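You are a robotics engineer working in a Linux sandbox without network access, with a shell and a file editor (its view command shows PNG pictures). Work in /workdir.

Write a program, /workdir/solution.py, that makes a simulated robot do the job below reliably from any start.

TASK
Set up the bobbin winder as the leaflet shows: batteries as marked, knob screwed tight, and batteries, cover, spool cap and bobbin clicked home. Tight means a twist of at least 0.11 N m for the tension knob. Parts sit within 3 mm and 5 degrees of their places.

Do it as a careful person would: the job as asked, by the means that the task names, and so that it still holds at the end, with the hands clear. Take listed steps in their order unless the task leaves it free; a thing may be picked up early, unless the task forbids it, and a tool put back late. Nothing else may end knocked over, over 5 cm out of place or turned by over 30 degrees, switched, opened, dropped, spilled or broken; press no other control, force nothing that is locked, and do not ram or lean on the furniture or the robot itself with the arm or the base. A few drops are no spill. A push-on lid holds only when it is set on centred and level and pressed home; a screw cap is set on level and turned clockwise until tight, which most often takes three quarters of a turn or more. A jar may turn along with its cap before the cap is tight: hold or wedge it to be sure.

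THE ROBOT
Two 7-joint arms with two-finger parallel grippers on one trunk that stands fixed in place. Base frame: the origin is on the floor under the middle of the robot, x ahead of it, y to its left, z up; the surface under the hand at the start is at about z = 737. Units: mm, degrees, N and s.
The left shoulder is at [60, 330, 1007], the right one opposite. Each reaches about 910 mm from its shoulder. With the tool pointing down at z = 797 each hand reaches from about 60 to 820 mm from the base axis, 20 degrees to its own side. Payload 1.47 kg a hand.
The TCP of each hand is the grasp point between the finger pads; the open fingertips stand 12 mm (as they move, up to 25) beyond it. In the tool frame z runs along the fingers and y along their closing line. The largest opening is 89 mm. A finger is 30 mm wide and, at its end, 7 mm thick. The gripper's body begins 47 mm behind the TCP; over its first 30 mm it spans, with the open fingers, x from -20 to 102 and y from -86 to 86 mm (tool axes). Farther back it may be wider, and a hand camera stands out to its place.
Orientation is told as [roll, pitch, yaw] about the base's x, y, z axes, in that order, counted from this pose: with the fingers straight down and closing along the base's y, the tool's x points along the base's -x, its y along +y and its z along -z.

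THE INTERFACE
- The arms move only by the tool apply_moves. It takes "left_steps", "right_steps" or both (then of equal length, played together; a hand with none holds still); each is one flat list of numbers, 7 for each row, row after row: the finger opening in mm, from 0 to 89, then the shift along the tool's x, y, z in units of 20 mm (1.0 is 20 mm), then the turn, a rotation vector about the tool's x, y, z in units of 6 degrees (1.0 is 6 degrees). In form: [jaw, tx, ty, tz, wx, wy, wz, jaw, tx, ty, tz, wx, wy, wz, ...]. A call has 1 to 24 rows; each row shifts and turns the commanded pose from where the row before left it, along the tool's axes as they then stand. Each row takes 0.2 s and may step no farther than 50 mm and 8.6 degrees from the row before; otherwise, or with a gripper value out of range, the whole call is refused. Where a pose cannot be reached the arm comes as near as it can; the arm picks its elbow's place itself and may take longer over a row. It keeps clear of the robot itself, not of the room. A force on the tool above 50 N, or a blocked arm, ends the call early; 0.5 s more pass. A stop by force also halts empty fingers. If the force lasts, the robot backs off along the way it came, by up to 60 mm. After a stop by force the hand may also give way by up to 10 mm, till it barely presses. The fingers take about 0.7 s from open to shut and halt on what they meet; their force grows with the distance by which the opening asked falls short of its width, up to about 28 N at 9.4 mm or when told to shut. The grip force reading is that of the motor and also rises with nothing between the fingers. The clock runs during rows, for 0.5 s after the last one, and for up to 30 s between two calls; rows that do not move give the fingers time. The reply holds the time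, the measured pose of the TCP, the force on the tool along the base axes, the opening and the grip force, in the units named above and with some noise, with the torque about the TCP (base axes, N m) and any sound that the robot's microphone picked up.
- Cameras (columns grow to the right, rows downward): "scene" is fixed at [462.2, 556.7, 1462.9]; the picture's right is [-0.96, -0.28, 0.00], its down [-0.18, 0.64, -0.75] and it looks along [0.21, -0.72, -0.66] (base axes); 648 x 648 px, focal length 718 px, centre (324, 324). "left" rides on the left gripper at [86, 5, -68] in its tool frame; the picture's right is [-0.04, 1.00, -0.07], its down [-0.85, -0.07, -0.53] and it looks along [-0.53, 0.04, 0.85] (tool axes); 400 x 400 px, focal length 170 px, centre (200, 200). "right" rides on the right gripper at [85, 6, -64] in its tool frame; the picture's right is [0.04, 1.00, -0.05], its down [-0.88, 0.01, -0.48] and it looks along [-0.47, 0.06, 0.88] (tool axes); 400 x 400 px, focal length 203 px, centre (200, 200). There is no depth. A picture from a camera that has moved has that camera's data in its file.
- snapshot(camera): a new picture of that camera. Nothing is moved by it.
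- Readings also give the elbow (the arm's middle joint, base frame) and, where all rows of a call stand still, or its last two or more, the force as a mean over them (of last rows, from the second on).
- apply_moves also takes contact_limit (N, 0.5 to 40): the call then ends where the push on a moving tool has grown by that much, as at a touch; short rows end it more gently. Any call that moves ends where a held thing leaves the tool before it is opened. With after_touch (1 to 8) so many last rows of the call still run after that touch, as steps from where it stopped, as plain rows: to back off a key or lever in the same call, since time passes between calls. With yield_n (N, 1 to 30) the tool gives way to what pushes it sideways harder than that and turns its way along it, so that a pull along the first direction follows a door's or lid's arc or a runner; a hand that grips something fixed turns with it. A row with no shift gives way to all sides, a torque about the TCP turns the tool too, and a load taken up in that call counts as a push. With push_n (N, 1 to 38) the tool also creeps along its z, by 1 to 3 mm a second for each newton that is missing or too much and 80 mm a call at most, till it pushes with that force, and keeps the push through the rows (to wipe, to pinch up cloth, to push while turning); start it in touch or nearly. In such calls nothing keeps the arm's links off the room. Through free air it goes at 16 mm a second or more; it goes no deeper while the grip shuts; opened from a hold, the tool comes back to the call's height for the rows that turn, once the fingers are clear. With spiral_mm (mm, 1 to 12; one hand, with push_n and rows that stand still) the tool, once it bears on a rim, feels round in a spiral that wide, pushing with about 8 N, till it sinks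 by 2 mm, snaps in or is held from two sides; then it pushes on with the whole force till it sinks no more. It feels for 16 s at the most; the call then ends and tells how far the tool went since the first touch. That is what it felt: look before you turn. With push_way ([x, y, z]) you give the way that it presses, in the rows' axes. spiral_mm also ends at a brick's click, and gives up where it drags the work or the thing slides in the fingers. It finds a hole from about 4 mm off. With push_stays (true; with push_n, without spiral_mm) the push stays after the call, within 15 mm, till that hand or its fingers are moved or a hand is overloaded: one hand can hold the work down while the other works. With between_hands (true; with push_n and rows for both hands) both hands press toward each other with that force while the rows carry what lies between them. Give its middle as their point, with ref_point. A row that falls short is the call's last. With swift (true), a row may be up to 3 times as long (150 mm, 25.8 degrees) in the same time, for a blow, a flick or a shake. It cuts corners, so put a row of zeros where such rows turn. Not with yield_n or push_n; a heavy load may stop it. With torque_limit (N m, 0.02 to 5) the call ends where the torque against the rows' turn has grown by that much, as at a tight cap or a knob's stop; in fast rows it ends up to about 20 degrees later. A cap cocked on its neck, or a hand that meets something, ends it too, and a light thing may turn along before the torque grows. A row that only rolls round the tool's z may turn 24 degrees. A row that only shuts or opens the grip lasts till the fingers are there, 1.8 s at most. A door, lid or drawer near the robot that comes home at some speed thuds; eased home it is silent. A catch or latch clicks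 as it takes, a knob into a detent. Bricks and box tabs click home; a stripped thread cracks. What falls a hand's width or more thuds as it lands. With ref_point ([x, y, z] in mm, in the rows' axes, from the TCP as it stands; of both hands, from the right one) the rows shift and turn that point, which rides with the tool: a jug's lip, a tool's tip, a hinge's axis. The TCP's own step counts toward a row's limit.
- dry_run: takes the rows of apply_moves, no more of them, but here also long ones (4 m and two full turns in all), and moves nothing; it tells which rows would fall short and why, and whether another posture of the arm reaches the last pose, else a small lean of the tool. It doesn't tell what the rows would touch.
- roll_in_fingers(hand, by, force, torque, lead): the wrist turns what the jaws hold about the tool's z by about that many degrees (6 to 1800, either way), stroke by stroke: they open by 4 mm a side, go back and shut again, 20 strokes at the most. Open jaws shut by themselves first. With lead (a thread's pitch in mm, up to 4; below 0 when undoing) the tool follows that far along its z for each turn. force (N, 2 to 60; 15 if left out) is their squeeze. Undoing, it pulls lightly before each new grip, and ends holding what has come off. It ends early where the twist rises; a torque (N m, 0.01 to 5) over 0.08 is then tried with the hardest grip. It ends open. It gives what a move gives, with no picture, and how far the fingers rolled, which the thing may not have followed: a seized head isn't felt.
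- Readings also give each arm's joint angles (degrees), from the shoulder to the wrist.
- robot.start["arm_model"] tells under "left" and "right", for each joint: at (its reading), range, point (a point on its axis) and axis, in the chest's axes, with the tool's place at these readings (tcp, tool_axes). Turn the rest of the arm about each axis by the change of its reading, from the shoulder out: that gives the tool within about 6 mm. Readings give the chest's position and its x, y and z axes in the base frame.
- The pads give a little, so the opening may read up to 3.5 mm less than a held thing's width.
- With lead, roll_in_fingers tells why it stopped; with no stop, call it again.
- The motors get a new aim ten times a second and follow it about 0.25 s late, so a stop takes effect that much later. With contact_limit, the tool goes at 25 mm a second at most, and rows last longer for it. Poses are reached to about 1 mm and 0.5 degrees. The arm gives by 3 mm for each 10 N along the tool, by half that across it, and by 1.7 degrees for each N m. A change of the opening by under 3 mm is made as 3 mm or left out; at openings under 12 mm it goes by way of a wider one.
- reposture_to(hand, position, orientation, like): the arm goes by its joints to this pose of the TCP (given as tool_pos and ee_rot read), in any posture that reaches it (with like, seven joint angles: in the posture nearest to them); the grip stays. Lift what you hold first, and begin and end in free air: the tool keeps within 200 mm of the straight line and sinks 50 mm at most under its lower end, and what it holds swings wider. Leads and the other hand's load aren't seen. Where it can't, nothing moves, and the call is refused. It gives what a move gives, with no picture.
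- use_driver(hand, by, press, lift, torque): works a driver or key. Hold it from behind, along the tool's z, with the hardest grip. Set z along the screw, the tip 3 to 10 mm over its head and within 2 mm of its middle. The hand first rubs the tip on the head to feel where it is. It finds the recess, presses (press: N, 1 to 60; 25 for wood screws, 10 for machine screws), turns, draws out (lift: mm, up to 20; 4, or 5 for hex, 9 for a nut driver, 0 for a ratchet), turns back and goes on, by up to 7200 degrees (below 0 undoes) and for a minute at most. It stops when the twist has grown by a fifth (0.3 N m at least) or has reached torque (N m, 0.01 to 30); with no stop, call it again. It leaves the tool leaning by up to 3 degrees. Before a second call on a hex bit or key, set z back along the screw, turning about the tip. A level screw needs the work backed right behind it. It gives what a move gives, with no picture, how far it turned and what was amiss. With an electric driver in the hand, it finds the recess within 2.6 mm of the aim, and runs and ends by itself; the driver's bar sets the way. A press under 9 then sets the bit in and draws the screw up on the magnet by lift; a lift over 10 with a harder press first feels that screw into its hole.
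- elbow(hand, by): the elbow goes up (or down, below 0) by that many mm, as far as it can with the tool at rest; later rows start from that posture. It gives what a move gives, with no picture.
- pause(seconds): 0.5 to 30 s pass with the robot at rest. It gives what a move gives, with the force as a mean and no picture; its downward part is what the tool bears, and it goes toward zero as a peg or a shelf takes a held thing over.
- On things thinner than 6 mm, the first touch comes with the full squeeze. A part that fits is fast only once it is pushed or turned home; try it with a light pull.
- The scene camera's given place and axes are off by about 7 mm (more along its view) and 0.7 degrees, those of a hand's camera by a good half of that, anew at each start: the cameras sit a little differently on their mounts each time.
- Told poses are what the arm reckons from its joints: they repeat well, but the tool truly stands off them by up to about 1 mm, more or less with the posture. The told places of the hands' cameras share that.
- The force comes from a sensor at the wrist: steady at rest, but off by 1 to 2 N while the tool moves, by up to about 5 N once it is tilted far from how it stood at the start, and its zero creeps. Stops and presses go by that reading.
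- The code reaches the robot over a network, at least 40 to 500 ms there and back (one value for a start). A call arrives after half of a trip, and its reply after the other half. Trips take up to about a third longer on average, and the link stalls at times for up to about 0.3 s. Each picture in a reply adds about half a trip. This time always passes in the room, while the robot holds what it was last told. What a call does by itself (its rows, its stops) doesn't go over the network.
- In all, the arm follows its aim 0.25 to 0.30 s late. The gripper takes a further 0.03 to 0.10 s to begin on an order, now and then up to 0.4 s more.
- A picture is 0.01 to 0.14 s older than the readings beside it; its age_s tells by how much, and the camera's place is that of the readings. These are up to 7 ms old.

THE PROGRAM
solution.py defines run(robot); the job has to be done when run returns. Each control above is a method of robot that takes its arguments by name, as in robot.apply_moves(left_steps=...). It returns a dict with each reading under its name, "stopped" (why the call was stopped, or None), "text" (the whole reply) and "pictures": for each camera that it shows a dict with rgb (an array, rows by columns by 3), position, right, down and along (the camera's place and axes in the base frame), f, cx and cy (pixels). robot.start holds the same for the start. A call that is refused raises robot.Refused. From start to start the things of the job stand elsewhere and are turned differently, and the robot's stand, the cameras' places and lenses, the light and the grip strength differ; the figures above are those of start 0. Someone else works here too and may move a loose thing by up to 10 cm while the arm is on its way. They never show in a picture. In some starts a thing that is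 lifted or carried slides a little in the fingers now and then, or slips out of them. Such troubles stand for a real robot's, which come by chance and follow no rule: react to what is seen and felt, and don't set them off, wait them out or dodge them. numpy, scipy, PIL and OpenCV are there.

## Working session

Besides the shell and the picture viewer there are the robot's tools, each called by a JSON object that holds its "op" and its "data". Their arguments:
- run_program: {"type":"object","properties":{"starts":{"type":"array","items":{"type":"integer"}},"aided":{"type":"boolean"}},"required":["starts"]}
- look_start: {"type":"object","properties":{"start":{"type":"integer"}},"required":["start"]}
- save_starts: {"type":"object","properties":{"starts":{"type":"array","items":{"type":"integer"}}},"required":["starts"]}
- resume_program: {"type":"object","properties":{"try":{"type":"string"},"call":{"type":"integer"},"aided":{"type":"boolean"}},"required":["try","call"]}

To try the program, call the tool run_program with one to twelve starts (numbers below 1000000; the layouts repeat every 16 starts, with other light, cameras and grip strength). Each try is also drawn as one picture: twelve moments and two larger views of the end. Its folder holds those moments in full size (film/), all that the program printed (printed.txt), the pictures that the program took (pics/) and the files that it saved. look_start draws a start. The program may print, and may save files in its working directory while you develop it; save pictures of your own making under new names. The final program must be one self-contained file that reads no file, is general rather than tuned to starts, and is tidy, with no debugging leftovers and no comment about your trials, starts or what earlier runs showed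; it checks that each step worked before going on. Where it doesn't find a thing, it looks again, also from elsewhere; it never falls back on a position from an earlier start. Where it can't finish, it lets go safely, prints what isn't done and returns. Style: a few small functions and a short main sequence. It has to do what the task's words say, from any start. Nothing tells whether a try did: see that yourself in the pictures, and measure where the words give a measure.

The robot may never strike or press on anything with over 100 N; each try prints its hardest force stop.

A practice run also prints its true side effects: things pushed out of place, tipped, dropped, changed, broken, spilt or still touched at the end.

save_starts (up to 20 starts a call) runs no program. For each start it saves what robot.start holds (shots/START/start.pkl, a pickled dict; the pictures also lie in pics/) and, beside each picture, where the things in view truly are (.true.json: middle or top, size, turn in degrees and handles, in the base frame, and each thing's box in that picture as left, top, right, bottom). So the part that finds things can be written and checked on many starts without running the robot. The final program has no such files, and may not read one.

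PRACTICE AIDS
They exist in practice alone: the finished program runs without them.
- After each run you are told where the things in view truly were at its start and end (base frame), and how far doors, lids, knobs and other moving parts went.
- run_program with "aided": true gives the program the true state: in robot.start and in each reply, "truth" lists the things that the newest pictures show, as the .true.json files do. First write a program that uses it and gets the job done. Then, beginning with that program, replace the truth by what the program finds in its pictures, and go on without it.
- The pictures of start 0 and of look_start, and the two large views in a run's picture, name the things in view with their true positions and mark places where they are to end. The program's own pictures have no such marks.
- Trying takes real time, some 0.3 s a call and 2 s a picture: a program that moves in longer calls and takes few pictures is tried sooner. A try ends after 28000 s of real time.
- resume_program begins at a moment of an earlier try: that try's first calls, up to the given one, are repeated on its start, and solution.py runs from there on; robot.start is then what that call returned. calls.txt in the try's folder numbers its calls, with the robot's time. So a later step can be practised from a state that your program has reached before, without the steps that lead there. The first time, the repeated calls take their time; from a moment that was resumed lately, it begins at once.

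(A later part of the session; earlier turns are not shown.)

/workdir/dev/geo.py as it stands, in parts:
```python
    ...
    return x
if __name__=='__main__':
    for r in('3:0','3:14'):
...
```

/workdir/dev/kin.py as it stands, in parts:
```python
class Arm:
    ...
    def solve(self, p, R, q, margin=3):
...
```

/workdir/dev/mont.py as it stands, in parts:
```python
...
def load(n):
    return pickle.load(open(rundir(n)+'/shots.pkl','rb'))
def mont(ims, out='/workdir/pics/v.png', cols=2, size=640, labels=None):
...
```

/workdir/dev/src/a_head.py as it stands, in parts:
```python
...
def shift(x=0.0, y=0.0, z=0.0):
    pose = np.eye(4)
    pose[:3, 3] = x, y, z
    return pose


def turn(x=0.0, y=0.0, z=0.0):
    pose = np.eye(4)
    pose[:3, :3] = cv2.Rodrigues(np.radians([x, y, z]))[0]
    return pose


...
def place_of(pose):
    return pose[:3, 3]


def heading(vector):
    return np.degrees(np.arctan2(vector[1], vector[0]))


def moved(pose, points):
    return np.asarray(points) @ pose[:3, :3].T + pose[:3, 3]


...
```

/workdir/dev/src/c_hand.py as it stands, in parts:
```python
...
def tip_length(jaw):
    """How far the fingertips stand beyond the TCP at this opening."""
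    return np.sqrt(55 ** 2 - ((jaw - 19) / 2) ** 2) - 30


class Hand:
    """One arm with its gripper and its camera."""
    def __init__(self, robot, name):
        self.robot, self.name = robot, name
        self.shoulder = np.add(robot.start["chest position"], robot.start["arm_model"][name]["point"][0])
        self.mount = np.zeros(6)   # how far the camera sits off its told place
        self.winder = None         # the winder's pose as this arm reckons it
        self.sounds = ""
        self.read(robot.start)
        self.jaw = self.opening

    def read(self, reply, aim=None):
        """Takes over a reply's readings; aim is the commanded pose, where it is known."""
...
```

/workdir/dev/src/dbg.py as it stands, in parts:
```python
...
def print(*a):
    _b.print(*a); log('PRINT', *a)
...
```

View /workdir/pics/v.png

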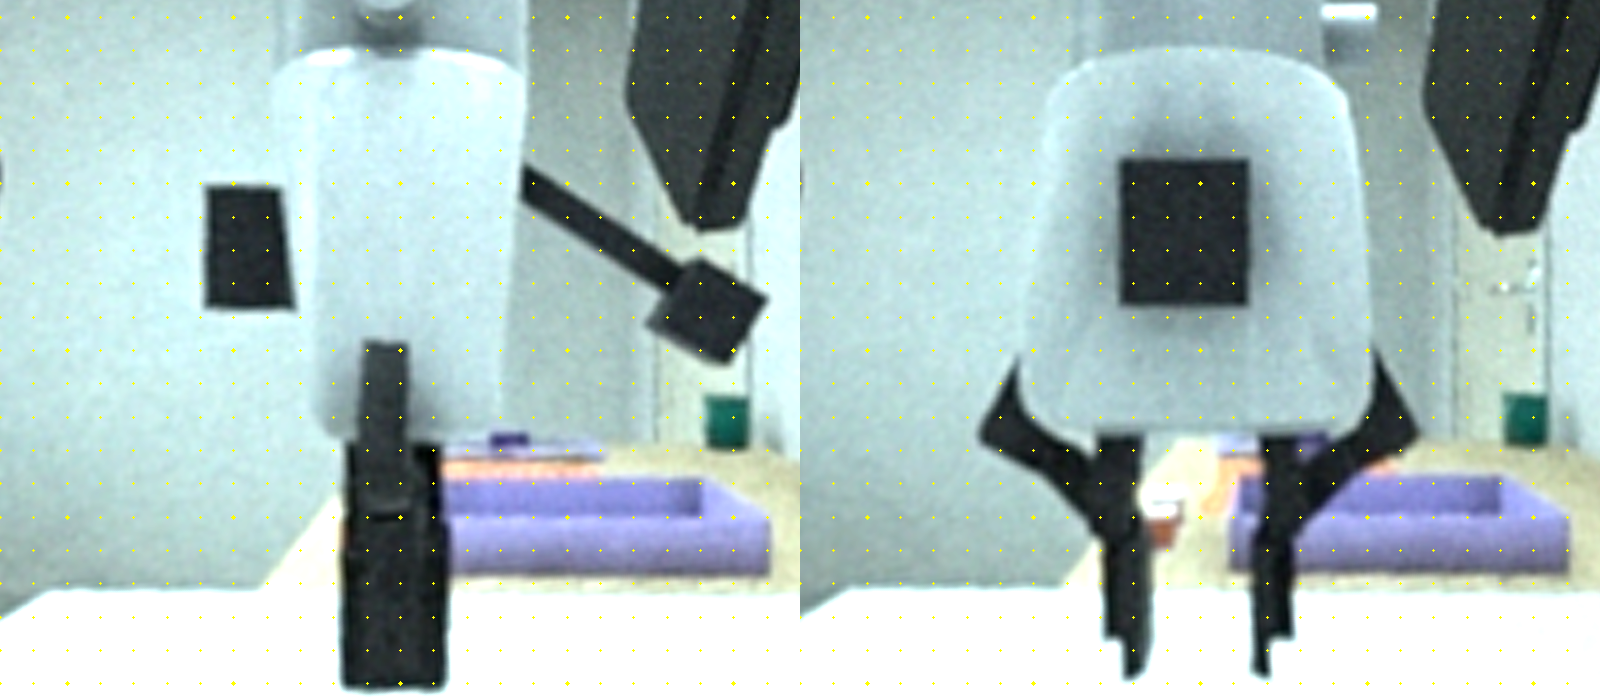

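{"op": "run_program", "data": {"starts": [0,2,3,4,5,6,7,8,10,12], "aided": true}}

```text
start 0: the program ran to its end; ended at 69 s after 39 calls; force stops 0; side effects: none; picture: runs/007_start0/film.png
truly, at the start (base frame, mm): large thread spool middle [736.0, -309.0, 773.0], turned -158.0 degrees; battery middle [735.0, 109.0, 758.0], turned 171.0 degrees; battery middle [736.0, 170.0, 758.0], turned -176.0 degrees; battery cover middle [846.0, 117.0, 763.0], turned 104.0 degrees; tension knob middle [655.0, -282.0, 755.0], turned 18.0 degrees; spool cap middle [726.0, -362.0, 754.0], turned 96.0 degrees; large bobbin middle [612.0, -336.0, 751.0], turned -119.0 degrees; bobbin winder middle [688.0, -86.0, 791.0], turned -99.0 degrees; green-edged project board middle [708.0, -90.0, 743.0], turned -99.0 degrees
truly, at the end (base frame, mm): large thread spool middle [736.0, -309.0, 773.0], turned -158.0 degrees; battery middle [735.0, 109.0, 758.0], turned 171.0 degrees; battery middle [736.0, 170.0, 758.0], turned -176.0 degrees; battery cover middle [846.0, 117.0, 763.0], turned 104.0 degrees; tension knob middle [655.0, -282.0, 755.0], turned 18.0 degrees; spool cap middle [726.0, -362.0, 754.0], turned 96.0 degrees; large bobbin middle [612.0, -336.0, 751.0], turned -119.0 degrees; bobbin winder middle [688.0, -86.0, 791.0], turned -99.0 degrees; green-edged project board middle [708.0, -90.0, 743.0], turned -99.0 degrees

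start 2: the program ran to its end; ended at 67 s after 39 calls; force stops 0; side effects: none; picture: runs/007_start2/film.png
truly, at the start (base frame, mm): large thread spool middle [701.0, -297.0, 767.0], turned -165.0 degrees; battery middle [664.0, 100.0, 752.0], turned 176.0 degrees; battery middle [670.0, 184.0, 752.0], turned 176.0 degrees; battery cover middle [762.0, 142.0, 757.0], turned -109.0 degrees; tension knob middle [613.0, -259.0, 748.0], turned 86.0 degrees; spool cap middle [691.0, -355.0, 748.0], turned 162.0 degrees; large bobbin middle [603.0, -377.0, 745.0], turned -108.0 degrees; orange thread reel middle [482.0, 643.0, 749.0], turned -94.0 degrees; case middle [691.0, 654.0, 756.0], turned -94.0 degrees
truly, at the end (base frame, mm): large thread spool middle [701.0, -297.0, 767.0], turned -165.0 degrees; battery middle [664.0, 100.0, 752.0], turned 176.0 degrees; battery middle [670.0, 184.0, 752.0], turned 176.0 degrees; battery cover middle [762.0, 142.0, 757.0], turned -109.0 degrees; tension knob middle [613.0, -259.0, 748.0], turned 86.0 degrees; spool cap middle [691.0, -355.0, 748.0], turned 162.0 degrees; large bobbin middle [603.0, -377.0, 745.0], turned -108.0 degrees; bobbin winder middle [632.0, -94.0, 787.0], turned -94.0 degrees; green-edged project board middle [651.0, -95.0, 736.0], turned -94.0 degrees

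start 3: the program ran to its end; ended at 58 s after 39 calls; force stops 0; side effects: none; picture: runs/007_start3/film.png
truly, at the start (base frame, mm): large thread spool middle [747.0, -170.0, 780.0], turned 9.0 degrees; battery middle [641.0, 229.0, 765.0], turned -174.0 degrees; battery middle [633.0, 313.0, 765.0], turned 6.0 degrees; battery cover middle [747.0, 274.0, 769.0], turned -68.0 degrees; tension knob middle [662.0, -159.0, 761.0], turned -59.0 degrees; spool cap middle [757.0, -244.0, 761.0], turned 87.0 degrees; large bobbin middle [650.0, -227.0, 758.0], turned 72.0 degrees; bobbin winder middle [642.0, 30.0, 799.0], turned -84.0 degrees; green-edged project board middle [660.0, 32.0, 749.0], turned -84.0 degrees
truly, at the end (base frame, mm): large thread spool middle [747.0, -170.0, 780.0], turned 9.0 degrees; battery middle [641.0, 229.0, 765.0], turned -174.0 degrees; battery middle [633.0, 313.0, 765.0], turned 6.0 degrees; battery cover middle [747.0, 274.0, 769.0], turned -68.0 degrees; tension knob middle [662.0, -159.0, 761.0], turned -59.0 degrees; spool cap middle [757.0, -244.0, 761.0], turned 87.0 degrees; large bobbin middle [650.0, -227.0, 758.0], turned 72.0 degrees; bobbin winder middle [642.0, 30.0, 799.0], turned -84.0 degrees; green-edged project board middle [660.0, 32.0, 749.0], turned -84.0 degrees

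start 4: the program ran to its end; ended at 95 s after 59 calls; force stops 0; side effects: none; picture: runs/007_start4/film.png
truly, at the start (base frame, mm): large thread spool middle [743.0, -180.0, 766.0], turned 168.0 degrees; battery middle [702.0, 223.0, 752.0], turned 175.0 degrees; battery middle [709.0, 306.0, 752.0], turned -5.0 degrees; battery cover middle [803.0, 251.0, 756.0], turned 12.0 degrees; tension knob middle [640.0, -157.0, 749.0], turned -26.0 degrees; spool cap middle [723.0, -231.0, 748.0], turned 100.0 degrees; large bobbin middle [608.0, -206.0, 745.0], turned -135.0 degrees; orange thread reel middle [534.0, 772.0, 749.0], turned -95.0 degrees; bobbin winder middle [664.0, 32.0, 783.0], turned -95.0 degrees; green-edged project board middle [684.0, 30.0, 737.0], turned -95.0 degrees
truly, at the end (base frame, mm): large thread spool middle [743.0, -180.0, 766.0], turned 168.0 degrees; battery middle [702.0, 223.0, 752.0], turned 175.0 degrees; battery middle [709.0, 306.0, 752.0], turned -5.0 degrees; battery cover middle [803.0, 251.0, 756.0], turned 12.0 degrees; spool cap middle [723.0, -231.0, 748.0], turned 100.0 degrees; bobbin winder middle [664.0, 32.0, 783.0], turned -95.0 degrees; green-edged project board middle [684.0, 30.0, 737.0], turned -95.0 degrees

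start 5: the program ran to its end; ended at 54 s after 39 calls; force stops 0; side effects: none; picture: runs/007_start5/film.png
truly, at the start (base frame, mm): large thread spool middle [760.0, -230.0, 783.0], turned -113.0 degrees; battery middle [755.0, 165.0, 768.0], turned 172.0 degrees; battery middle [767.0, 249.0, 768.0], turned -8.0 degrees; battery cover middle [869.0, 185.0, 773.0], turned -80.0 degrees; tension knob middle [661.0, -207.0, 764.0], turned 58.0 degrees; spool cap middle [766.0, -302.0, 764.0], turned 76.0 degrees; large bobbin middle [638.0, -282.0, 761.0], turned -62.0 degrees; orange thread reel middle [611.0, 717.0, 764.0], turned -98.0 degrees; case middle [821.0, 713.0, 771.0], turned -98.0 degrees
truly, at the end (base frame, mm): large thread spool middle [760.0, -230.0, 783.0], turned -113.0 degrees; battery middle [755.0, 165.0, 768.0], turned 172.0 degrees; battery middle [767.0, 249.0, 768.0], turned -8.0 degrees; battery cover middle [869.0, 185.0, 773.0], turned -80.0 degrees; tension knob middle [661.0, -207.0, 764.0], turned 58.0 degrees; spool cap middle [766.0, -302.0, 764.0], turned 76.0 degrees; large bobbin middle [638.0, -282.0, 761.0], turned -62.0 degrees; bobbin winder middle [708.0, -28.0, 803.0], turned -98.0 degrees

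start 6: the program ran to its end; ended at 55 s after 39 calls; force stops 0; side effects: none; picture: runs/007_start6/film.png
truly, at the start (base frame, mm): large thread spool middle [739.0, -205.0, 768.0], turned 166.0 degrees; battery middle [714.0, 196.0, 754.0], turned -9.0 degrees; battery middle [725.0, 279.0, 754.0], turned -7.0 degrees; battery cover middle [821.0, 219.0, 758.0], turned 68.0 degrees; tension knob middle [617.0, -185.0, 750.0], turned -142.0 degrees; spool cap middle [712.0, -291.0, 749.0], turned -61.0 degrees; large bobbin middle [608.0, -265.0, 746.0], turned -20.0 degrees; orange thread reel middle [566.0, 749.0, 750.0], turned -97.0 degrees; case middle [775.0, 748.0, 758.0], turned -97.0 degrees
truly, at the end (base frame, mm): large thread spool middle [739.0, -205.0, 768.0], turned 166.0 degrees; battery middle [714.0, 196.0, 754.0], turned -9.0 degrees; battery middle [725.0, 279.0, 754.0], turned -7.0 degrees; battery cover middle [821.0, 219.0, 758.0], turned 68.0 degrees; tension knob middle [617.0, -185.0, 750.0], turned -142.0 degrees; spool cap middle [712.0, -291.0, 749.0], turned -61.0 degrees; large bobbin middle [608.0, -265.0, 746.0], turned -20.0 degrees; bobbin winder middle [671.0, 5.0, 787.0], turned -97.0 degrees; pattern binder middle [851.0, -538.0, 882.0], turned -90.0 degrees

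start 7: the program ran to its end; ended at 54 s after 39 calls; force stops 0; side effects: none; picture: runs/007_start7/film.png
truly, at the start (base frame, mm): large thread spool middle [722.0, -263.0, 783.0], turned 56.0 degrees; battery middle [656.0, 153.0, 769.0], turned 1.0 degrees; battery middle [655.0, 241.0, 769.0], turned 1.0 degrees; battery cover middle [736.0, 213.0, 773.0], turned -107.0 degrees; tension knob middle [640.0, -227.0, 765.0], turned 174.0 degrees; spool cap middle [734.0, -352.0, 765.0], turned 122.0 degrees; large bobbin middle [654.0, -309.0, 762.0], turned 3.0 degrees; orange thread reel middle [432.0, 672.0, 766.0], turned -89.0 degrees; case middle [640.0, 699.0, 773.0], turned -89.0 degrees
truly, at the end (base frame, mm): large thread spool middle [722.0, -263.0, 783.0], turned 56.0 degrees; battery middle [656.0, 153.0, 769.0], turned 1.0 degrees; battery middle [655.0, 241.0, 769.0], turned 1.0 degrees; battery cover middle [736.0, 213.0, 773.0], turned -107.0 degrees; tension knob middle [640.0, -227.0, 765.0], turned 174.0 degrees; spool cap middle [734.0, -352.0, 765.0], turned 122.0 degrees; large bobbin middle [654.0, -309.0, 762.0], turned 3.0 degrees; bobbin winder middle [640.0, -51.0, 802.0], turned -89.0 degrees; green-edged project board middle [659.0, -51.0, 754.0], turned -89.0 degrees

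start 8: the program ran to its end; ended at 59 s after 39 calls; force stops 0; side effects: none; picture: runs/007_start8/film.png
truly, at the start (base frame, mm): large thread spool middle [754.0, -207.0, 767.0], turned 102.0 degrees; battery middle [747.0, 181.0, 753.0], turned -8.0 degrees; battery middle [760.0, 264.0, 753.0], turned -10.0 degrees; battery cover middle [847.0, 195.0, 757.0], turned -95.0 degrees; tension knob middle [643.0, -194.0, 749.0], turned -21.0 degrees; spool cap middle [728.0, -288.0, 748.0], turned -179.0 degrees; large bobbin middle [637.0, -259.0, 745.0], turned 14.0 degrees; orange thread reel middle [616.0, 737.0, 750.0], turned -99.0 degrees
truly, at the end (base frame, mm): large thread spool middle [754.0, -207.0, 767.0], turned 102.0 degrees; battery middle [747.0, 181.0, 753.0], turned -8.0 degrees; battery middle [760.0, 264.0, 753.0], turned -10.0 degrees; battery cover middle [847.0, 195.0, 757.0], turned -95.0 degrees; tension knob middle [643.0, -194.0, 749.0], turned -21.0 degrees; spool cap middle [728.0, -288.0, 748.0], turned -179.0 degrees; large bobbin middle [637.0, -259.0, 745.0], turned 14.0 degrees; bobbin winder middle [697.0, -10.0, 787.0], turned -99.0 degrees

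start 10: the program ran to its end; ended at 58 s after 39 calls; force stops 0; side effects: none; picture: runs/007_start10/film.png
truly, at the start (base frame, mm): large thread spool middle [763.0, -209.0, 766.0], turned 70.0 degrees; battery middle [745.0, 211.0, 751.0], turned 173.0 degrees; battery middle [756.0, 299.0, 751.0], turned 173.0 degrees; battery cover middle [844.0, 254.0, 756.0], turned -146.0 degrees; tension knob middle [680.0, -183.0, 747.0], turned -67.0 degrees; spool cap middle [775.0, -268.0, 747.0], turned -176.0 degrees; large bobbin middle [631.0, -272.0, 744.0], turned -93.0 degrees; orange thread reel middle [593.0, 752.0, 748.0], turned -97.0 degrees
truly, at the end (base frame, mm): large thread spool middle [763.0, -209.0, 766.0], turned 70.0 degrees; battery middle [745.0, 211.0, 751.0], turned 173.0 degrees; battery middle [756.0, 299.0, 751.0], turned 173.0 degrees; battery cover middle [844.0, 254.0, 756.0], turned -146.0 degrees; tension knob middle [680.0, -183.0, 747.0], turned -67.0 degrees; spool cap middle [775.0, -268.0, 747.0], turned -176.0 degrees; large bobbin middle [631.0, -272.0, 744.0], turned -93.0 degrees

start 12: the program ran to its end; ended at 59 s after 39 calls; force stops 0; side effects: none; picture: runs/007_start12/film.png
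truly, at the start (base frame, mm): large thread spool middle [711.0, -307.0, 777.0], turned 19.0 degrees; battery middle [740.0, 77.0, 762.0], turned 169.0 degrees; battery middle [756.0, 159.0, 762.0], turned 170.0 degrees; battery cover middle [843.0, 123.0, 766.0], turned 42.0 degrees; tension knob middle [641.0, -268.0, 758.0], turned 132.0 degrees; spool cap middle [698.0, -376.0, 757.0], turned 26.0 degrees; large bobbin middle [621.0, -389.0, 754.0], turned -75.0 degrees; orange thread reel middle [631.0, 640.0, 757.0], turned -101.0 degrees; bobbin winder middle [683.0, -110.0, 797.0], turned -101.0 degrees; case middle [840.0, 623.0, 767.0], turned -101.0 degrees; green-edged project board middle [701.0, -114.0, 745.0], turned -101.0 degrees
truly, at the end (base frame, mm): large thread spool middle [786.0, -244.0, 777.0], turned 15.0 degrees; battery middle [740.0, 77.0, 762.0], turned 169.0 degrees; battery middle [756.0, 159.0, 762.0], turned 170.0 degrees; battery cover middle [843.0, 123.0, 766.0], turned 42.0 degrees; tension knob middle [641.0, -268.0, 758.0], turned 132.0 degrees; spool cap middle [698.0, -376.0, 757.0], turned 26.0 degrees; large bobbin middle [621.0, -389.0, 754.0], turned -75.0 degrees; bobbin winder middle [683.0, -110.0, 797.0], turned -101.0 degrees; green-edged project board middle [701.0, -114.0, 745.0], turned -101.0 degrees
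```

```bash
cd /workdir
cat > dev/src/b_model.py <<'EOF'

# ---------------------------------------------------------------- the kit's shapes, at scale 1

def cylinder(radius, low, high, x=0.0, y=0.0):
    a = np.linspace(0, 2 * np.pi, 32, endpoint=False)
    return np.vstack([np.c_[x + radius * np.cos(a), y + radius * np.sin(a), np.full(32, z)] for z in (low, high)])


def block(depth, width, low, high, x=0.0, y=0.0):
    us, vs = (np.linspace(-side / 2, side / 2, int(side / 10) + 2) for side in (depth, width))
    rim = list(product(us, vs[[0, -1]])) + list(product(us[[0, -1]], vs[1:-1]))
    return np.array([(x + u, y + v, z) for u, v in rim for z in (low, high)])


# The winder's frame: origin under its middle, x toward the battery bays, y toward the spool pin.
PIN, POST, SPINDLE = (-31.2, 68.8), (-33.2, 2.9), (-29.2, -62.85)
HOLDER, BAYS = (31.6, 0.0), ((31.6, -27.0), (31.6, 27.0))
PLATE_TOP, LABEL_TOP = 23.0, 27.2
WINDER = [(np.vstack([block(121.0, 195.6, 11.8, 21.5), block(117.5, 192.8, 11.8, PLATE_TOP)]), "white"),
          (cylinder(18.1, PLATE_TOP, 25.0, *PIN), "red"),
          (cylinder(19.85, PLATE_TOP, 34.4, *SPINDLE), "teal")]

EOF
cat > dev/src/d_view.py <<'EOF'

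# ---------------------------------------------------------------- pictures

# For each colour: the mix of channels in which it stands out, its range of hue and its least saturation.
TONES = {"white": ((0.33, 0.34, 0.33), None, None), "black": ((-0.33, -0.34, -0.33), None, None),
         "red": ((1, -1, 0), (-28, 24), 0.38), "gold": ((0.7, 0.3, -1), (27, 65), 0.38),
         "teal": ((-1, 0.6, 0.3), (135, 205), 0.12), "blue": ((-0.6, -0.4, 1), (203, 247), 0.38),
         "purple": ((0.4, -1, 0.6), (250, 310), 0.25)}


class View:
    """A picture of a hand's camera, evened out to a neutral grey."""

    def __init__(self, picture, hand):
        self.hand, self.tool, self.opening = hand, hand.pose, hand.opening
        self.told = shift(*picture["position"])
        self.told[:3, :3] = np.transpose([picture["right"], picture["down"], picture["along"]])
        self.focal, self.centre = picture["f"], np.array([picture["cx"], picture["cy"]]) - 0.5
        rgb = cv2.GaussianBlur(np.float32(picture["rgb"]), (0, 0), 0.7) + 1
        self.size = rgb.shape[:2]
        self.hidden = self.cover([moved(self.tool, corners) for corners in gripper_in_view(self.opening)], grow=5)
        seen = rgb[~self.hidden]
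        self.rgb = rgb / np.median(seen / seen.mean(1, keepdims=True), 0) * np.float32(100 / np.median(seen))

    def camera(self, mount=None):
        mount = self.hand.mount if mount is None else mount
        return self.told @ shift(*mount[:3]) @ turn(*mount[3:])

    def project(self, points, mount=None):
        local = moved(inv(self.camera(mount)), points)
        return local[..., :2] / np.maximum(local[..., 2:], 10) * self.focal + self.centre

    def on_level(self, pixels, height):
        """The points at this height that the pixels show."""
        camera = self.camera()
        rays = np.c_[(pixels - self.centre) / self.focal, np.ones(len(pixels))] @ camera[:3, :3].T
        return place_of(camera) + rays * (height - camera[2, 3]) / np.minimum(rays[:, 2:], -0.05)

    def cover(self, solids, grow=0):
        """The pixels that these convex solids cover."""
        mask = np.zeros(self.size, np.uint8)
        for points in solids:
            cv2.fillConvexPoly(mask, cv2.convexHull(np.int32(16 * self.project(points))), 1, shift=4)
        return cv2.dilate(mask, np.ones((2 * grow + 1,) * 2)) > 0

    def shows(self, pixels):
        return ndimage.map_coordinates(~self.hidden[4:-4, 4:-4], pixels.T[::-1] - 4, order=0)

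    def tone(self, name, pixels):
        channel = self.rgb @ np.float32(TONES[name][0])
        return ndimage.map_coordinates(channel, [pixels[..., 1], pixels[..., 0]], order=1, mode="nearest")

    def coloured(self, name):
        """The pixels of this colour."""
        hue, saturation, value = cv2.split(cv2.cvtColor(cv2.GaussianBlur(self.rgb, (0, 0), 0.8), cv2.COLOR_RGB2HSV))
        _, hues, least = TONES[name]
        if hues:
            return ((hue - hues[0]) % 360 < hues[1] - hues[0]) & (saturation > least) & (value > 18) & ~self.hidden
        if name == "white":
            return (saturation < 0.25) & (value > 1.15 * ndimage.grey_opening(value, 81)) & ~self.hidden
        return (saturation < 0.35) & (value < 0.72 * ndimage.grey_closing(value, 61)) & ~self.hidden

    def patches(self, name, height):
        """Middle, heading, length and width of each patch of this colour, taken to lie at this height."""
        mask = cv2.morphologyEx(np.uint8(self.coloured(name)), cv2.MORPH_OPEN, np.ones((3, 3)))
        for contour in cv2.findContours(mask, cv2.RETR_LIST, cv2.CHAIN_APPROX_SIMPLE)[0]:
            if cv2.contourArea(contour, oriented=True) < -25:
                middle, (a, b), angle = cv2.minAreaRect(np.float32(self.on_level(contour[:, 0], height)[:, :2]))
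                yield np.array(middle), angle + 90 * (b > a), max(a, b), min(a, b)

    def edges(self, points, tone, reach, mount=None, behind=()):
        """Seeks the true edge across the outline of a convex solid, up to reach pixels away.

        Gives the outline's samples as blends of the solid's points, their normals, the edge
        found for each, and how many samples were in sight.
        """
        pixels = self.project(points, mount)
        blend, normals = outline(pixels)
        at = blend @ pixels
        in_sight = self.shows(at)
        if len(behind):
            in_sight &= ndimage.map_coordinates(~self.cover(behind, grow=1), at.T[::-1], order=0)
        blend, normals, at = blend[in_sight], normals[in_sight], at[in_sight]
        if not len(at):
            return blend, normals, at, 0
        offsets = np.arange(-reach, reach + 0.01, 0.1)
        across = at[:, None] + normals[:, None] * offsets[:, None]
        drop = self.tone(tone, across - 0.7 * normals[:, None]) - self.tone(tone, across + 0.7 * normals[:, None])
        drop = ndimage.gaussian_filter1d(drop, 5, mode="nearest")
        peaks = (drop >= ndimage.maximum_filter1d(drop, 5, mode="constant", cval=np.inf)) * drop
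        best = np.argmax(peaks * np.exp(-0.4 * (offsets / reach) ** 2), axis=1)
        strength = peaks[np.arange(len(best)), best]
        found = strength > max(2.0, 0.35 * np.percentile(strength, 75))
        return blend[found], normals[found], (at + normals * offsets[best, None])[found], len(at)


def outline(pixels, gap=2.5):
    """Samples round the convex hull of the pixels, as blends of them, and their outward normals."""
    hull = cv2.convexHull(np.float32(pixels), returnPoints=False)[:, 0]
    sides = pixels[np.roll(hull, -1)] - pixels[hull]
    ends = np.r_[0, np.cumsum(norm(sides, axis=1))]
    along = np.arange(gap / 2, ends[-1], max(gap, ends[-1] / 300))
    side = np.searchsorted(ends, along) - 1
    share = (along - ends[side]) / np.diff(ends)[side]
    blend = np.zeros((len(along), len(pixels)))
    blend[np.arange(len(along)), hull[side]] = 1 - share
    blend[np.arange(len(along)), np.roll(hull, -1)[side]] = share
    return blend, sides[side, ::-1] * (1, -1) / np.diff(ends)[side, None]


def fit(views, shape, place, spread, reaches=(6, 3, 2)):
    """Lays a shape's outlines on the edges in the views.

    place(x) gives the shape's pose and the camera's mount for the unknowns x, which are expected
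    within spread of 0. Gives x and the share of the outlines that was matched.
    """
    x, spread = np.zeros(len(spread)), np.array(spread, float)
    for reach in reaches:
        pose, mount = place(x)
        matches = []
        for view, (points, tone) in product(views, shape):
            twins = [moved(pose, other) for other, same in shape if same == tone and other is not points]
            matches.append((view, points, *view.edges(moved(pose, points), tone, reach, mount, twins)))

        def misses(x):
            pose, mount = place(x)
            return np.concatenate([((blend @ view.project(moved(pose, points), mount) - found) * normals).sum(1)
                                   for view, points, blend, normals, found, _ in matches])

        miss = misses(x)
        slopes = np.transpose([(misses(x + d) - miss) / 1e-4 for d in 1e-4 * np.eye(len(x))])
        for _ in range(6):
            weighted = slopes.T * 0.5 / (1 + (miss / (reach / 4)) ** 2)
            change = -np.linalg.solve(weighted @ slopes + np.diag(spread ** -2), weighted @ miss + x / spread ** 2)
            x, miss = x + change, miss + slopes @ change
    return x, np.sum(np.abs(miss) < 1.2) / max(sum(match[-1] for match in matches), 15)


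def scaled(shape, scale):
    return [(points * scale, tone) for points, tone in shape]


def spot_winder(view, level):
    """The winder's rough pose, from its red felt and its teal hub; None if it is not in view."""
    span = np.subtract(SPINDLE, PIN)
    felts, hubs = ([middle for middle, _, length, width in view.patches(tone, level + 28) if width > 22 and length < 62]
                   for tone in ("red", "teal"))
    best, best_share = None, 0.55
    for felt, hub in product(felts, hubs):
        scale = norm(hub - felt) / norm(span)
        if 0.82 < scale < 1.2:
            guess = shift(*felt, level) @ turn(z=heading(hub - felt) - heading(span)) @ sized(scale) @ shift(*-np.array(PIN))
            x, share = fit([view], WINDER, lambda x: (slid(guess, x) @ sized(1 + x[3]), None), (9, 9, 9, 0.1), (8, 4, 2))
            if share > best_share:
                best, best_share = slid(guess, x) @ sized(1 + x[3]), share
    return best


def sized(scale):
    return np.diag([scale, scale, scale, 1])


def slid(pose, x):
    """The pose, shifted on the level by x[0] and x[1] and turned about the upright by x[2]."""
    return shift(*place_of(pose) + (x[0], x[1], 0)) @ turn(z=x[2]) @ shift(*-place_of(pose)) @ pose


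def measure_winder(views, rough):
    """The winder's pose and size and the camera's mount, from views from several sides."""
    def place(x):
        return shift(z=x[3]) @ slid(rough, x) @ sized(1 + x[4]), x[5:]

    x, share = fit(views, WINDER, place, (20, 20, 9, 15, 0.1, 3, 3, 6, 0.4, 0.4, 0.4), (12, 8, 4, 2, 2))
    return *place(x), share


def gripper_in_view(jaw):
    """The corners of the fingers and of the palm, which hide part of each picture."""
    return [np.array(list(product(*zip(low, high)))) for low, high in gripper_boxes(jaw)[:9]]


def gripper_boxes(jaw):
    """Boxes in the tool's frame that enclose the hand, each as its lowest and its highest corner."""
    pad, tip = jaw / 2, tip_length(jaw)
    finger = [((-15, pad, tip - 12), (15, pad + 7, tip)), ((-15, pad, -50), (15, pad + 14, tip - 12)),
              ((-8, pad, -60), (8, pad + 33, tip - 42)), ((-8, pad, -75), (8, min(pad + 52, 86), tip - 57))]
    other = [((low[0], -high[1], low[2]), (high[0], -low[1], high[2])) for low, high in finger]
    body = [((-22, -54, -80), (22, 54, -47)), ((-38, -54, -260), (38, 54, -80)), ((-58, -18, -125), (0, 18, -80)),
            ((30, -10, -125), (80, 10, -80)), ((66, -25, -105), (112, 25, -52))]
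    return np.array(finger + other + body)

EOF
cat > dev/off.py <<'EOF'
import sys; sys.path.insert(0,'/workdir/dev')
from mont import *
import os, time
exec(''.join(open(f).read() for f in sorted(glob.glob('/workdir/dev/src/?_*.py'))))
def log(*a): pass
class FH:
    def __init__(s,name): s.name=name; s.mount=np.zeros(6); s.shoulder=np.array([60,330 if name=='left' else -330,1007.])
    stretch=Hand.stretch
def mkview(s,h):
    h.pose=shift(*s['p']); h.pose[:3,:3]=s['R']; h.opening=s['opening']
    v=View(s,h); v.s=s
    return v
def truths(S):
    T={}
    for s in S:
        d={}
        for t in s.get('truth') or []: d.setdefault(t['name'],[]).append(t)
        for k,v in d.items():
            if len(v)>=len(T.get(k,[])): T[k]=v
    return T
def draw(v,shape,pose,k=3,im=None,col=(255,255,0)):
    if im is None: im=cv2.resize(np.clip(v.rgb*1.25,0,255).astype(np.uint8),None,fx=k,fy=k,interpolation=cv2.INTER_CUBIC)
    for P,t in shape:
        uv=(v.project(moved(pose,P))+.5)*k-.5
        cv2.polylines(im,[cv2.convexHull(np.int32(uv*16))],True,col,1,cv2.LINE_AA,4)
    return im
def crop(v,im,p,r,k=3):
    c=((v.project(p)+.5)*k).astype(int); return cv2.getRectSubPix(im,(2*r*k,2*r*k),(int(c[0]),int(c[1])))
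RUNS=['6:9']+[f'7:{i}' for i in (0,2,3,4,5,6,7,8,10,12)]
np.set_printoptions(precision=2,suppress=True,linewidth=200)
EOF
cd dev; cat > t.py <<'EOF'
from off import *
CAL={}
for r in RUNS:
    S=load(r); W=truths(S)['bobbin winder'][0]
    for n in('left','right'):
        t0=time.time()
        h=FH(n); V=[mkview(s,h) for s in S if s['cam']==n and s['tag'] in('survey','calib')]
        w=spot_winder(V[0],746)
        if w is None: print(r,n,'none'); continue
        w,m,sh=measure_winder(V,w); CAL[r,n]=(w,m)
        print(r,n[0],place_of(w)-[*W['centre'][:2],W['foot_top_z'][0]],np.array([heading(w[:2,0])-W['yaw']-90,norm(w[:,0])*200-W['size'][0]]),m,round(sh,2),round(time.time()-t0,1))
pickle.dump(CAL,open('CAL.pkl','wb'))
EOF
python3 t.py
```

```text
6:9 l [ 0.14 -1.07 -0.22] [-0.72 -1.32] [-0.77 -3.04 -1.41 -0.2  -0.33  0.04] 0.94 0.2
6:9 r [-0.41  0.95  0.23] [-0.57  0.12] [ 0.41  3.04 -6.16 -0.08 -0.08 -0.11] 0.93 0.2
7:0 l [0.31 0.9  1.16] [-0.29 -2.56] [-1.96 -0.2   3.74  0.19  0.01 -0.1 ] 0.96 0.2
7:0 r [ 0.35 -0.81 -0.62] [-0.41 -0.56] [ 0.33 -0.63 -1.67 -0.02 -0.14 -0.24] 0.95 0.2
7:2 l [ 0.75 -0.1   1.09] [ 0.21 -1.81] [ 0.1  -1.36 -0.04 -0.2  -0.04  0.09] 0.94 0.2
7:2 r [0.36 0.04 0.7 ] [ 0.22 -1.16] [-1.48 -2.98 -5.11 -0.15 -0.14 -0.41] 0.95 0.2
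7:3 l [-1.32 -0.62  0.54] [-0.08 -1.04] [ 3.43  1.74  4.79 -0.29  0.12  0.17] 0.92 0.2
7:3 r [ 0.26 -0.48  1.85] [-0.57 -1.47] [ 1.85 -0.09 -2.23  0.02  0.15 -0.54] 0.92 0.2
7:4 l [ 0.5  -0.51  0.44] [-0.33  0.41] [ 0.81  2.91 -0.65  0.   -0.02 -0.31] 0.95 0.2
7:4 r [-0.1  -0.2   0.78] [-0.33 -0.52] [-3.02  2.72  4.24 -0.21 -0.27 -0.11] 0.92 0.2
7:5 l [ 0.17 -0.43  0.49] [ 0.02 -1.27] [ 1.    1.03  0.84  0.05 -0.    0.04] 0.94 0.2
7:5 r [ 0.71 -0.06  0.31] [0.06 0.2 ] [-3.35  1.66 -2.72 -0.29  0.18  0.23] 0.93 0.2
7:6 l [ 0.23  0.71 -1.18] [-0.26 -0.01] [-2.16  0.12  7.4  -0.05 -0.08  0.07] 0.92 0.2
7:6 r [-0.84  0.1   1.1 ] [-0.23 -2.7 ] [-0.86  5.38  0.42  0.14 -0.1   0.15] 0.91 0.2
7:7 l [0.61 0.3  0.8 ] [-0.43 -1.12] [ 1.52  1.09  7.8  -0.2   0.36  0.3 ] 0.94 0.2
7:7 r [ 0.36  0.19 -0.31] [-0.14  0.01] [ 1.97  0.57 -2.55  0.2   0.39  0.17] 0.92 0.2
7:8 l [-0.11 -0.09  0.47] [-0.25 -1.62] [-0.61 -1.24 -4.22 -0.57  0.18  0.1 ] 0.96 0.2
7:8 r [-0.9  -0.14  0.85] [-0.16 -2.7 ] [ 0.59  0.49 -4.15 -0.16 -0.41  0.07] 0.93 0.2
7:10 l [-0.76  0.09 -0.09] [-0.18 -1.25] [ 0.21  0.72 -5.75  0.33  0.18 -0.12] 0.92 0.2
7:10 r [-1.2   0.3  -1.46] [-0.24 -1.42] [-2.36 -0.74  6.42  0.04 -0.16 -0.07] 0.91 0.2
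7:12 left none
7:12 r [ 0.16 -0.01  0.72] [-0.32 -0.46] [ 2.1   0.22  3.61  0.31 -0.1  -0.12] 0.93 0.2
```

```bash
cd /workdir/dev; cat > shp.py <<'EOF'
from off import *
CAL=pickle.load(open('CAL.pkl','rb'))
def gfit(views,shapef,spread,reaches=(6,4,2,2),mountf=lambda x:None):
    x=np.zeros(len(spread)); spread=np.array(spread,float)
    for reach in reaches:
        sh=shapef(x)
        M=[(v,i,*v.edges(P,t,reach,mountf(x),[Q for Q,u in sh if u==t and Q is not P])) for v in views for i,(P,t) in enumerate(sh)]
        def ms(x):
            sh=shapef(x); return np.concatenate([((b@v.project(sh[i][0],mountf(x))-f)*n).sum(1) for v,i,b,n,f,_ in M])
        r=ms(x); J=np.transpose([(ms(x+d)-r)/1e-4 for d in 1e-4*np.eye(len(x))])
        for _ in range(6):
            W=J.T*.5/(1+(r/(reach/4))**2); c=-np.linalg.solve(W@J+np.diag(spread**-2),W@r+x/spread**2); x=x+c; r=r+J@c
    return x,np.sum(abs(r)<1.2)/sum(m[-1] for m in M)
lie=lambda P:moved(turn(y=90),P)
D={'tension knob':('right',[12.7,17.7,12],lambda g:[(np.vstack([cylinder(g[0],0,g[1]-1.5),cylinder(g[2],0,g[1])]),'black')]),
'large bobbin':('right',[12.3,10.8],lambda g:[(cylinder(g[0],0,g[1]),'gold')]),
'spool cap':('right',[18.6,3,7.5,16.8],lambda g:[(cylinder(g[0],0,g[1]),'red'),(cylinder(g[2],0,g[3]),'red')]),
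'large thread spool':('right',[17.4,51,54,16,3],lambda g:[(cylinder(g[0],g[1],g[2]),'white'),(cylinder(g[3],g[4],g[1]),'purple')]),
'battery cover':('left',[119.5,40,34,118,38.5],lambda g:[(np.vstack([block(g[0],g[1],0,g[2]-1.5),block(g[3],g[4],0,g[2])]),'teal')]),
'battery':('left',[12.6,-24.6,9,23,12.6],lambda g:[(lie(cylinder(g[0],g[1],g[2]))+[0,0,g[4]],'blue'),(lie(cylinder(g[0],g[2],g[3]))+[0,0,g[4]],'white')])}
if __name__=='__main__':
  ims=[]
  for name,(n,g0,f) in D.items():
    out=[]
    for r in RUNS[:-1]:
        S=load(r); T=truths(S); t=T[name][0]; w,m=CAL[r,n]; h=FH(n); h.mount=m; sc=T['bobbin winder'][0]['size'][0]/200
        V=[mkview(s,h) for s in S if s['cam']==n and s['tag'] not in('hand','survey')]
        V=[v for v in V if v.shows(v.project(np.array([t['centre']])))[0] and norm(place_of(v.told)-t['centre'])<330]
        P0=shift(*t['centre'][:2],w[2,3])@turn(z=t['yaw'])@sized(sc)
        sf=lambda x:[(moved(slid(P0,x),P),tn) for P,tn in f(np.array(g0)+x[3:])]
        x,sh=gfit(V,sf,[1,1,2]+[2]*len(g0)); out.append([*x[:3],*(g0+x[3:]),sh])
        if r in('6:9','7:4'):
            for v in (V[-1],V[-2],V[-3]): ims.append(crop(v,draw(v,sf(x),np.eye(4)),np.array(t['centre']),90 if 'cover' in name else 40))
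    print(name,np.mean(out,0),np.std(out,0))
  mont(ims,cols=6,size=240)
  out=[]
  g0=np.array([121,195.6,117.5,192.8,18.1,25,*PIN,19.85,34.4,*SPINDLE])
  for (r,n),(w,m) in CAL.items():
    S=load(r); W=truths(S)['bobbin winder'][0]; h=FH(n); V=[mkview(s,h) for s in S if s['cam']==n and s['tag'] in('survey','calib')]
    P0=w@sized(W['size'][0]/200/norm(w[:,0]))
    def sf(x):
        g=g0+x[10:]
        return [(moved(shift(z=x[3])@slid(P0,x),P),t) for P,t in [(np.vstack([block(g[0],g[1],11.8,21.5),block(g[2],g[3],11.8,23)]),'white'),(cylinder(g[4],23,g[5],g[6],g[7]),'red'),(cylinder(g[8],23,g[9],g[10],g[11]),'teal')]]
    x,sh=gfit(V,sf,[3,3,3,5,3,3,6,.4,.4,.4]+[1]*12,mountf=lambda x:m+x[4:10]); out.append([w[2,3]+x[3]-W['foot_top_z'][0],*(g0+x[10:])])
  print(np.mean(out,0),np.std(out,0),sep='\n')
EOF
python3 shp.py
```

```text
tension knob [-0.16 -0.04  0.01 12.75 15.61 11.51  0.97] [0.85 0.53 0.08 0.12 0.9  0.45 0.01]
large bobbin [-0.04 -0.08  0.01 12.44  9.06  0.94] [0.79 0.57 0.06 0.11 0.98 0.02]
spool cap [-0.23  0.2   0.01 17.99  1.1   7.45 16.76  0.98] [0.68 0.61 0.04 0.06 1.79 0.14 0.12 0.04]
large thread spool [-0.11 -0.15 -0.03 17.7  51.31 52.7  16.68  4.85  0.67] [0.77 0.67 0.13 0.08 0.78 1.04 0.12 1.02 0.03]
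battery cover [  0.08  -0.32   0.   117.84  39.67  32.17 117.75  38.19   0.89] [0.78 0.75 0.34 0.81 0.25 0.67 0.48 0.48 0.06]
battery [  0.1   -0.46  -0.05  12.27 -24.03   8.47  22.83  11.22   0.83] [0.27 0.53 0.25 0.07 0.38 0.45 0.28 0.91 0.04]
[  0.27 120.79 195.32 117.5  192.71  17.68  24.86 -31.28  68.65  19.86  33.8  -29.33 -62.78]
[0.74 0.23 0.27 0.   0.16 0.24 0.21 0.12 0.14 0.11 0.18 0.11 0.11]
```

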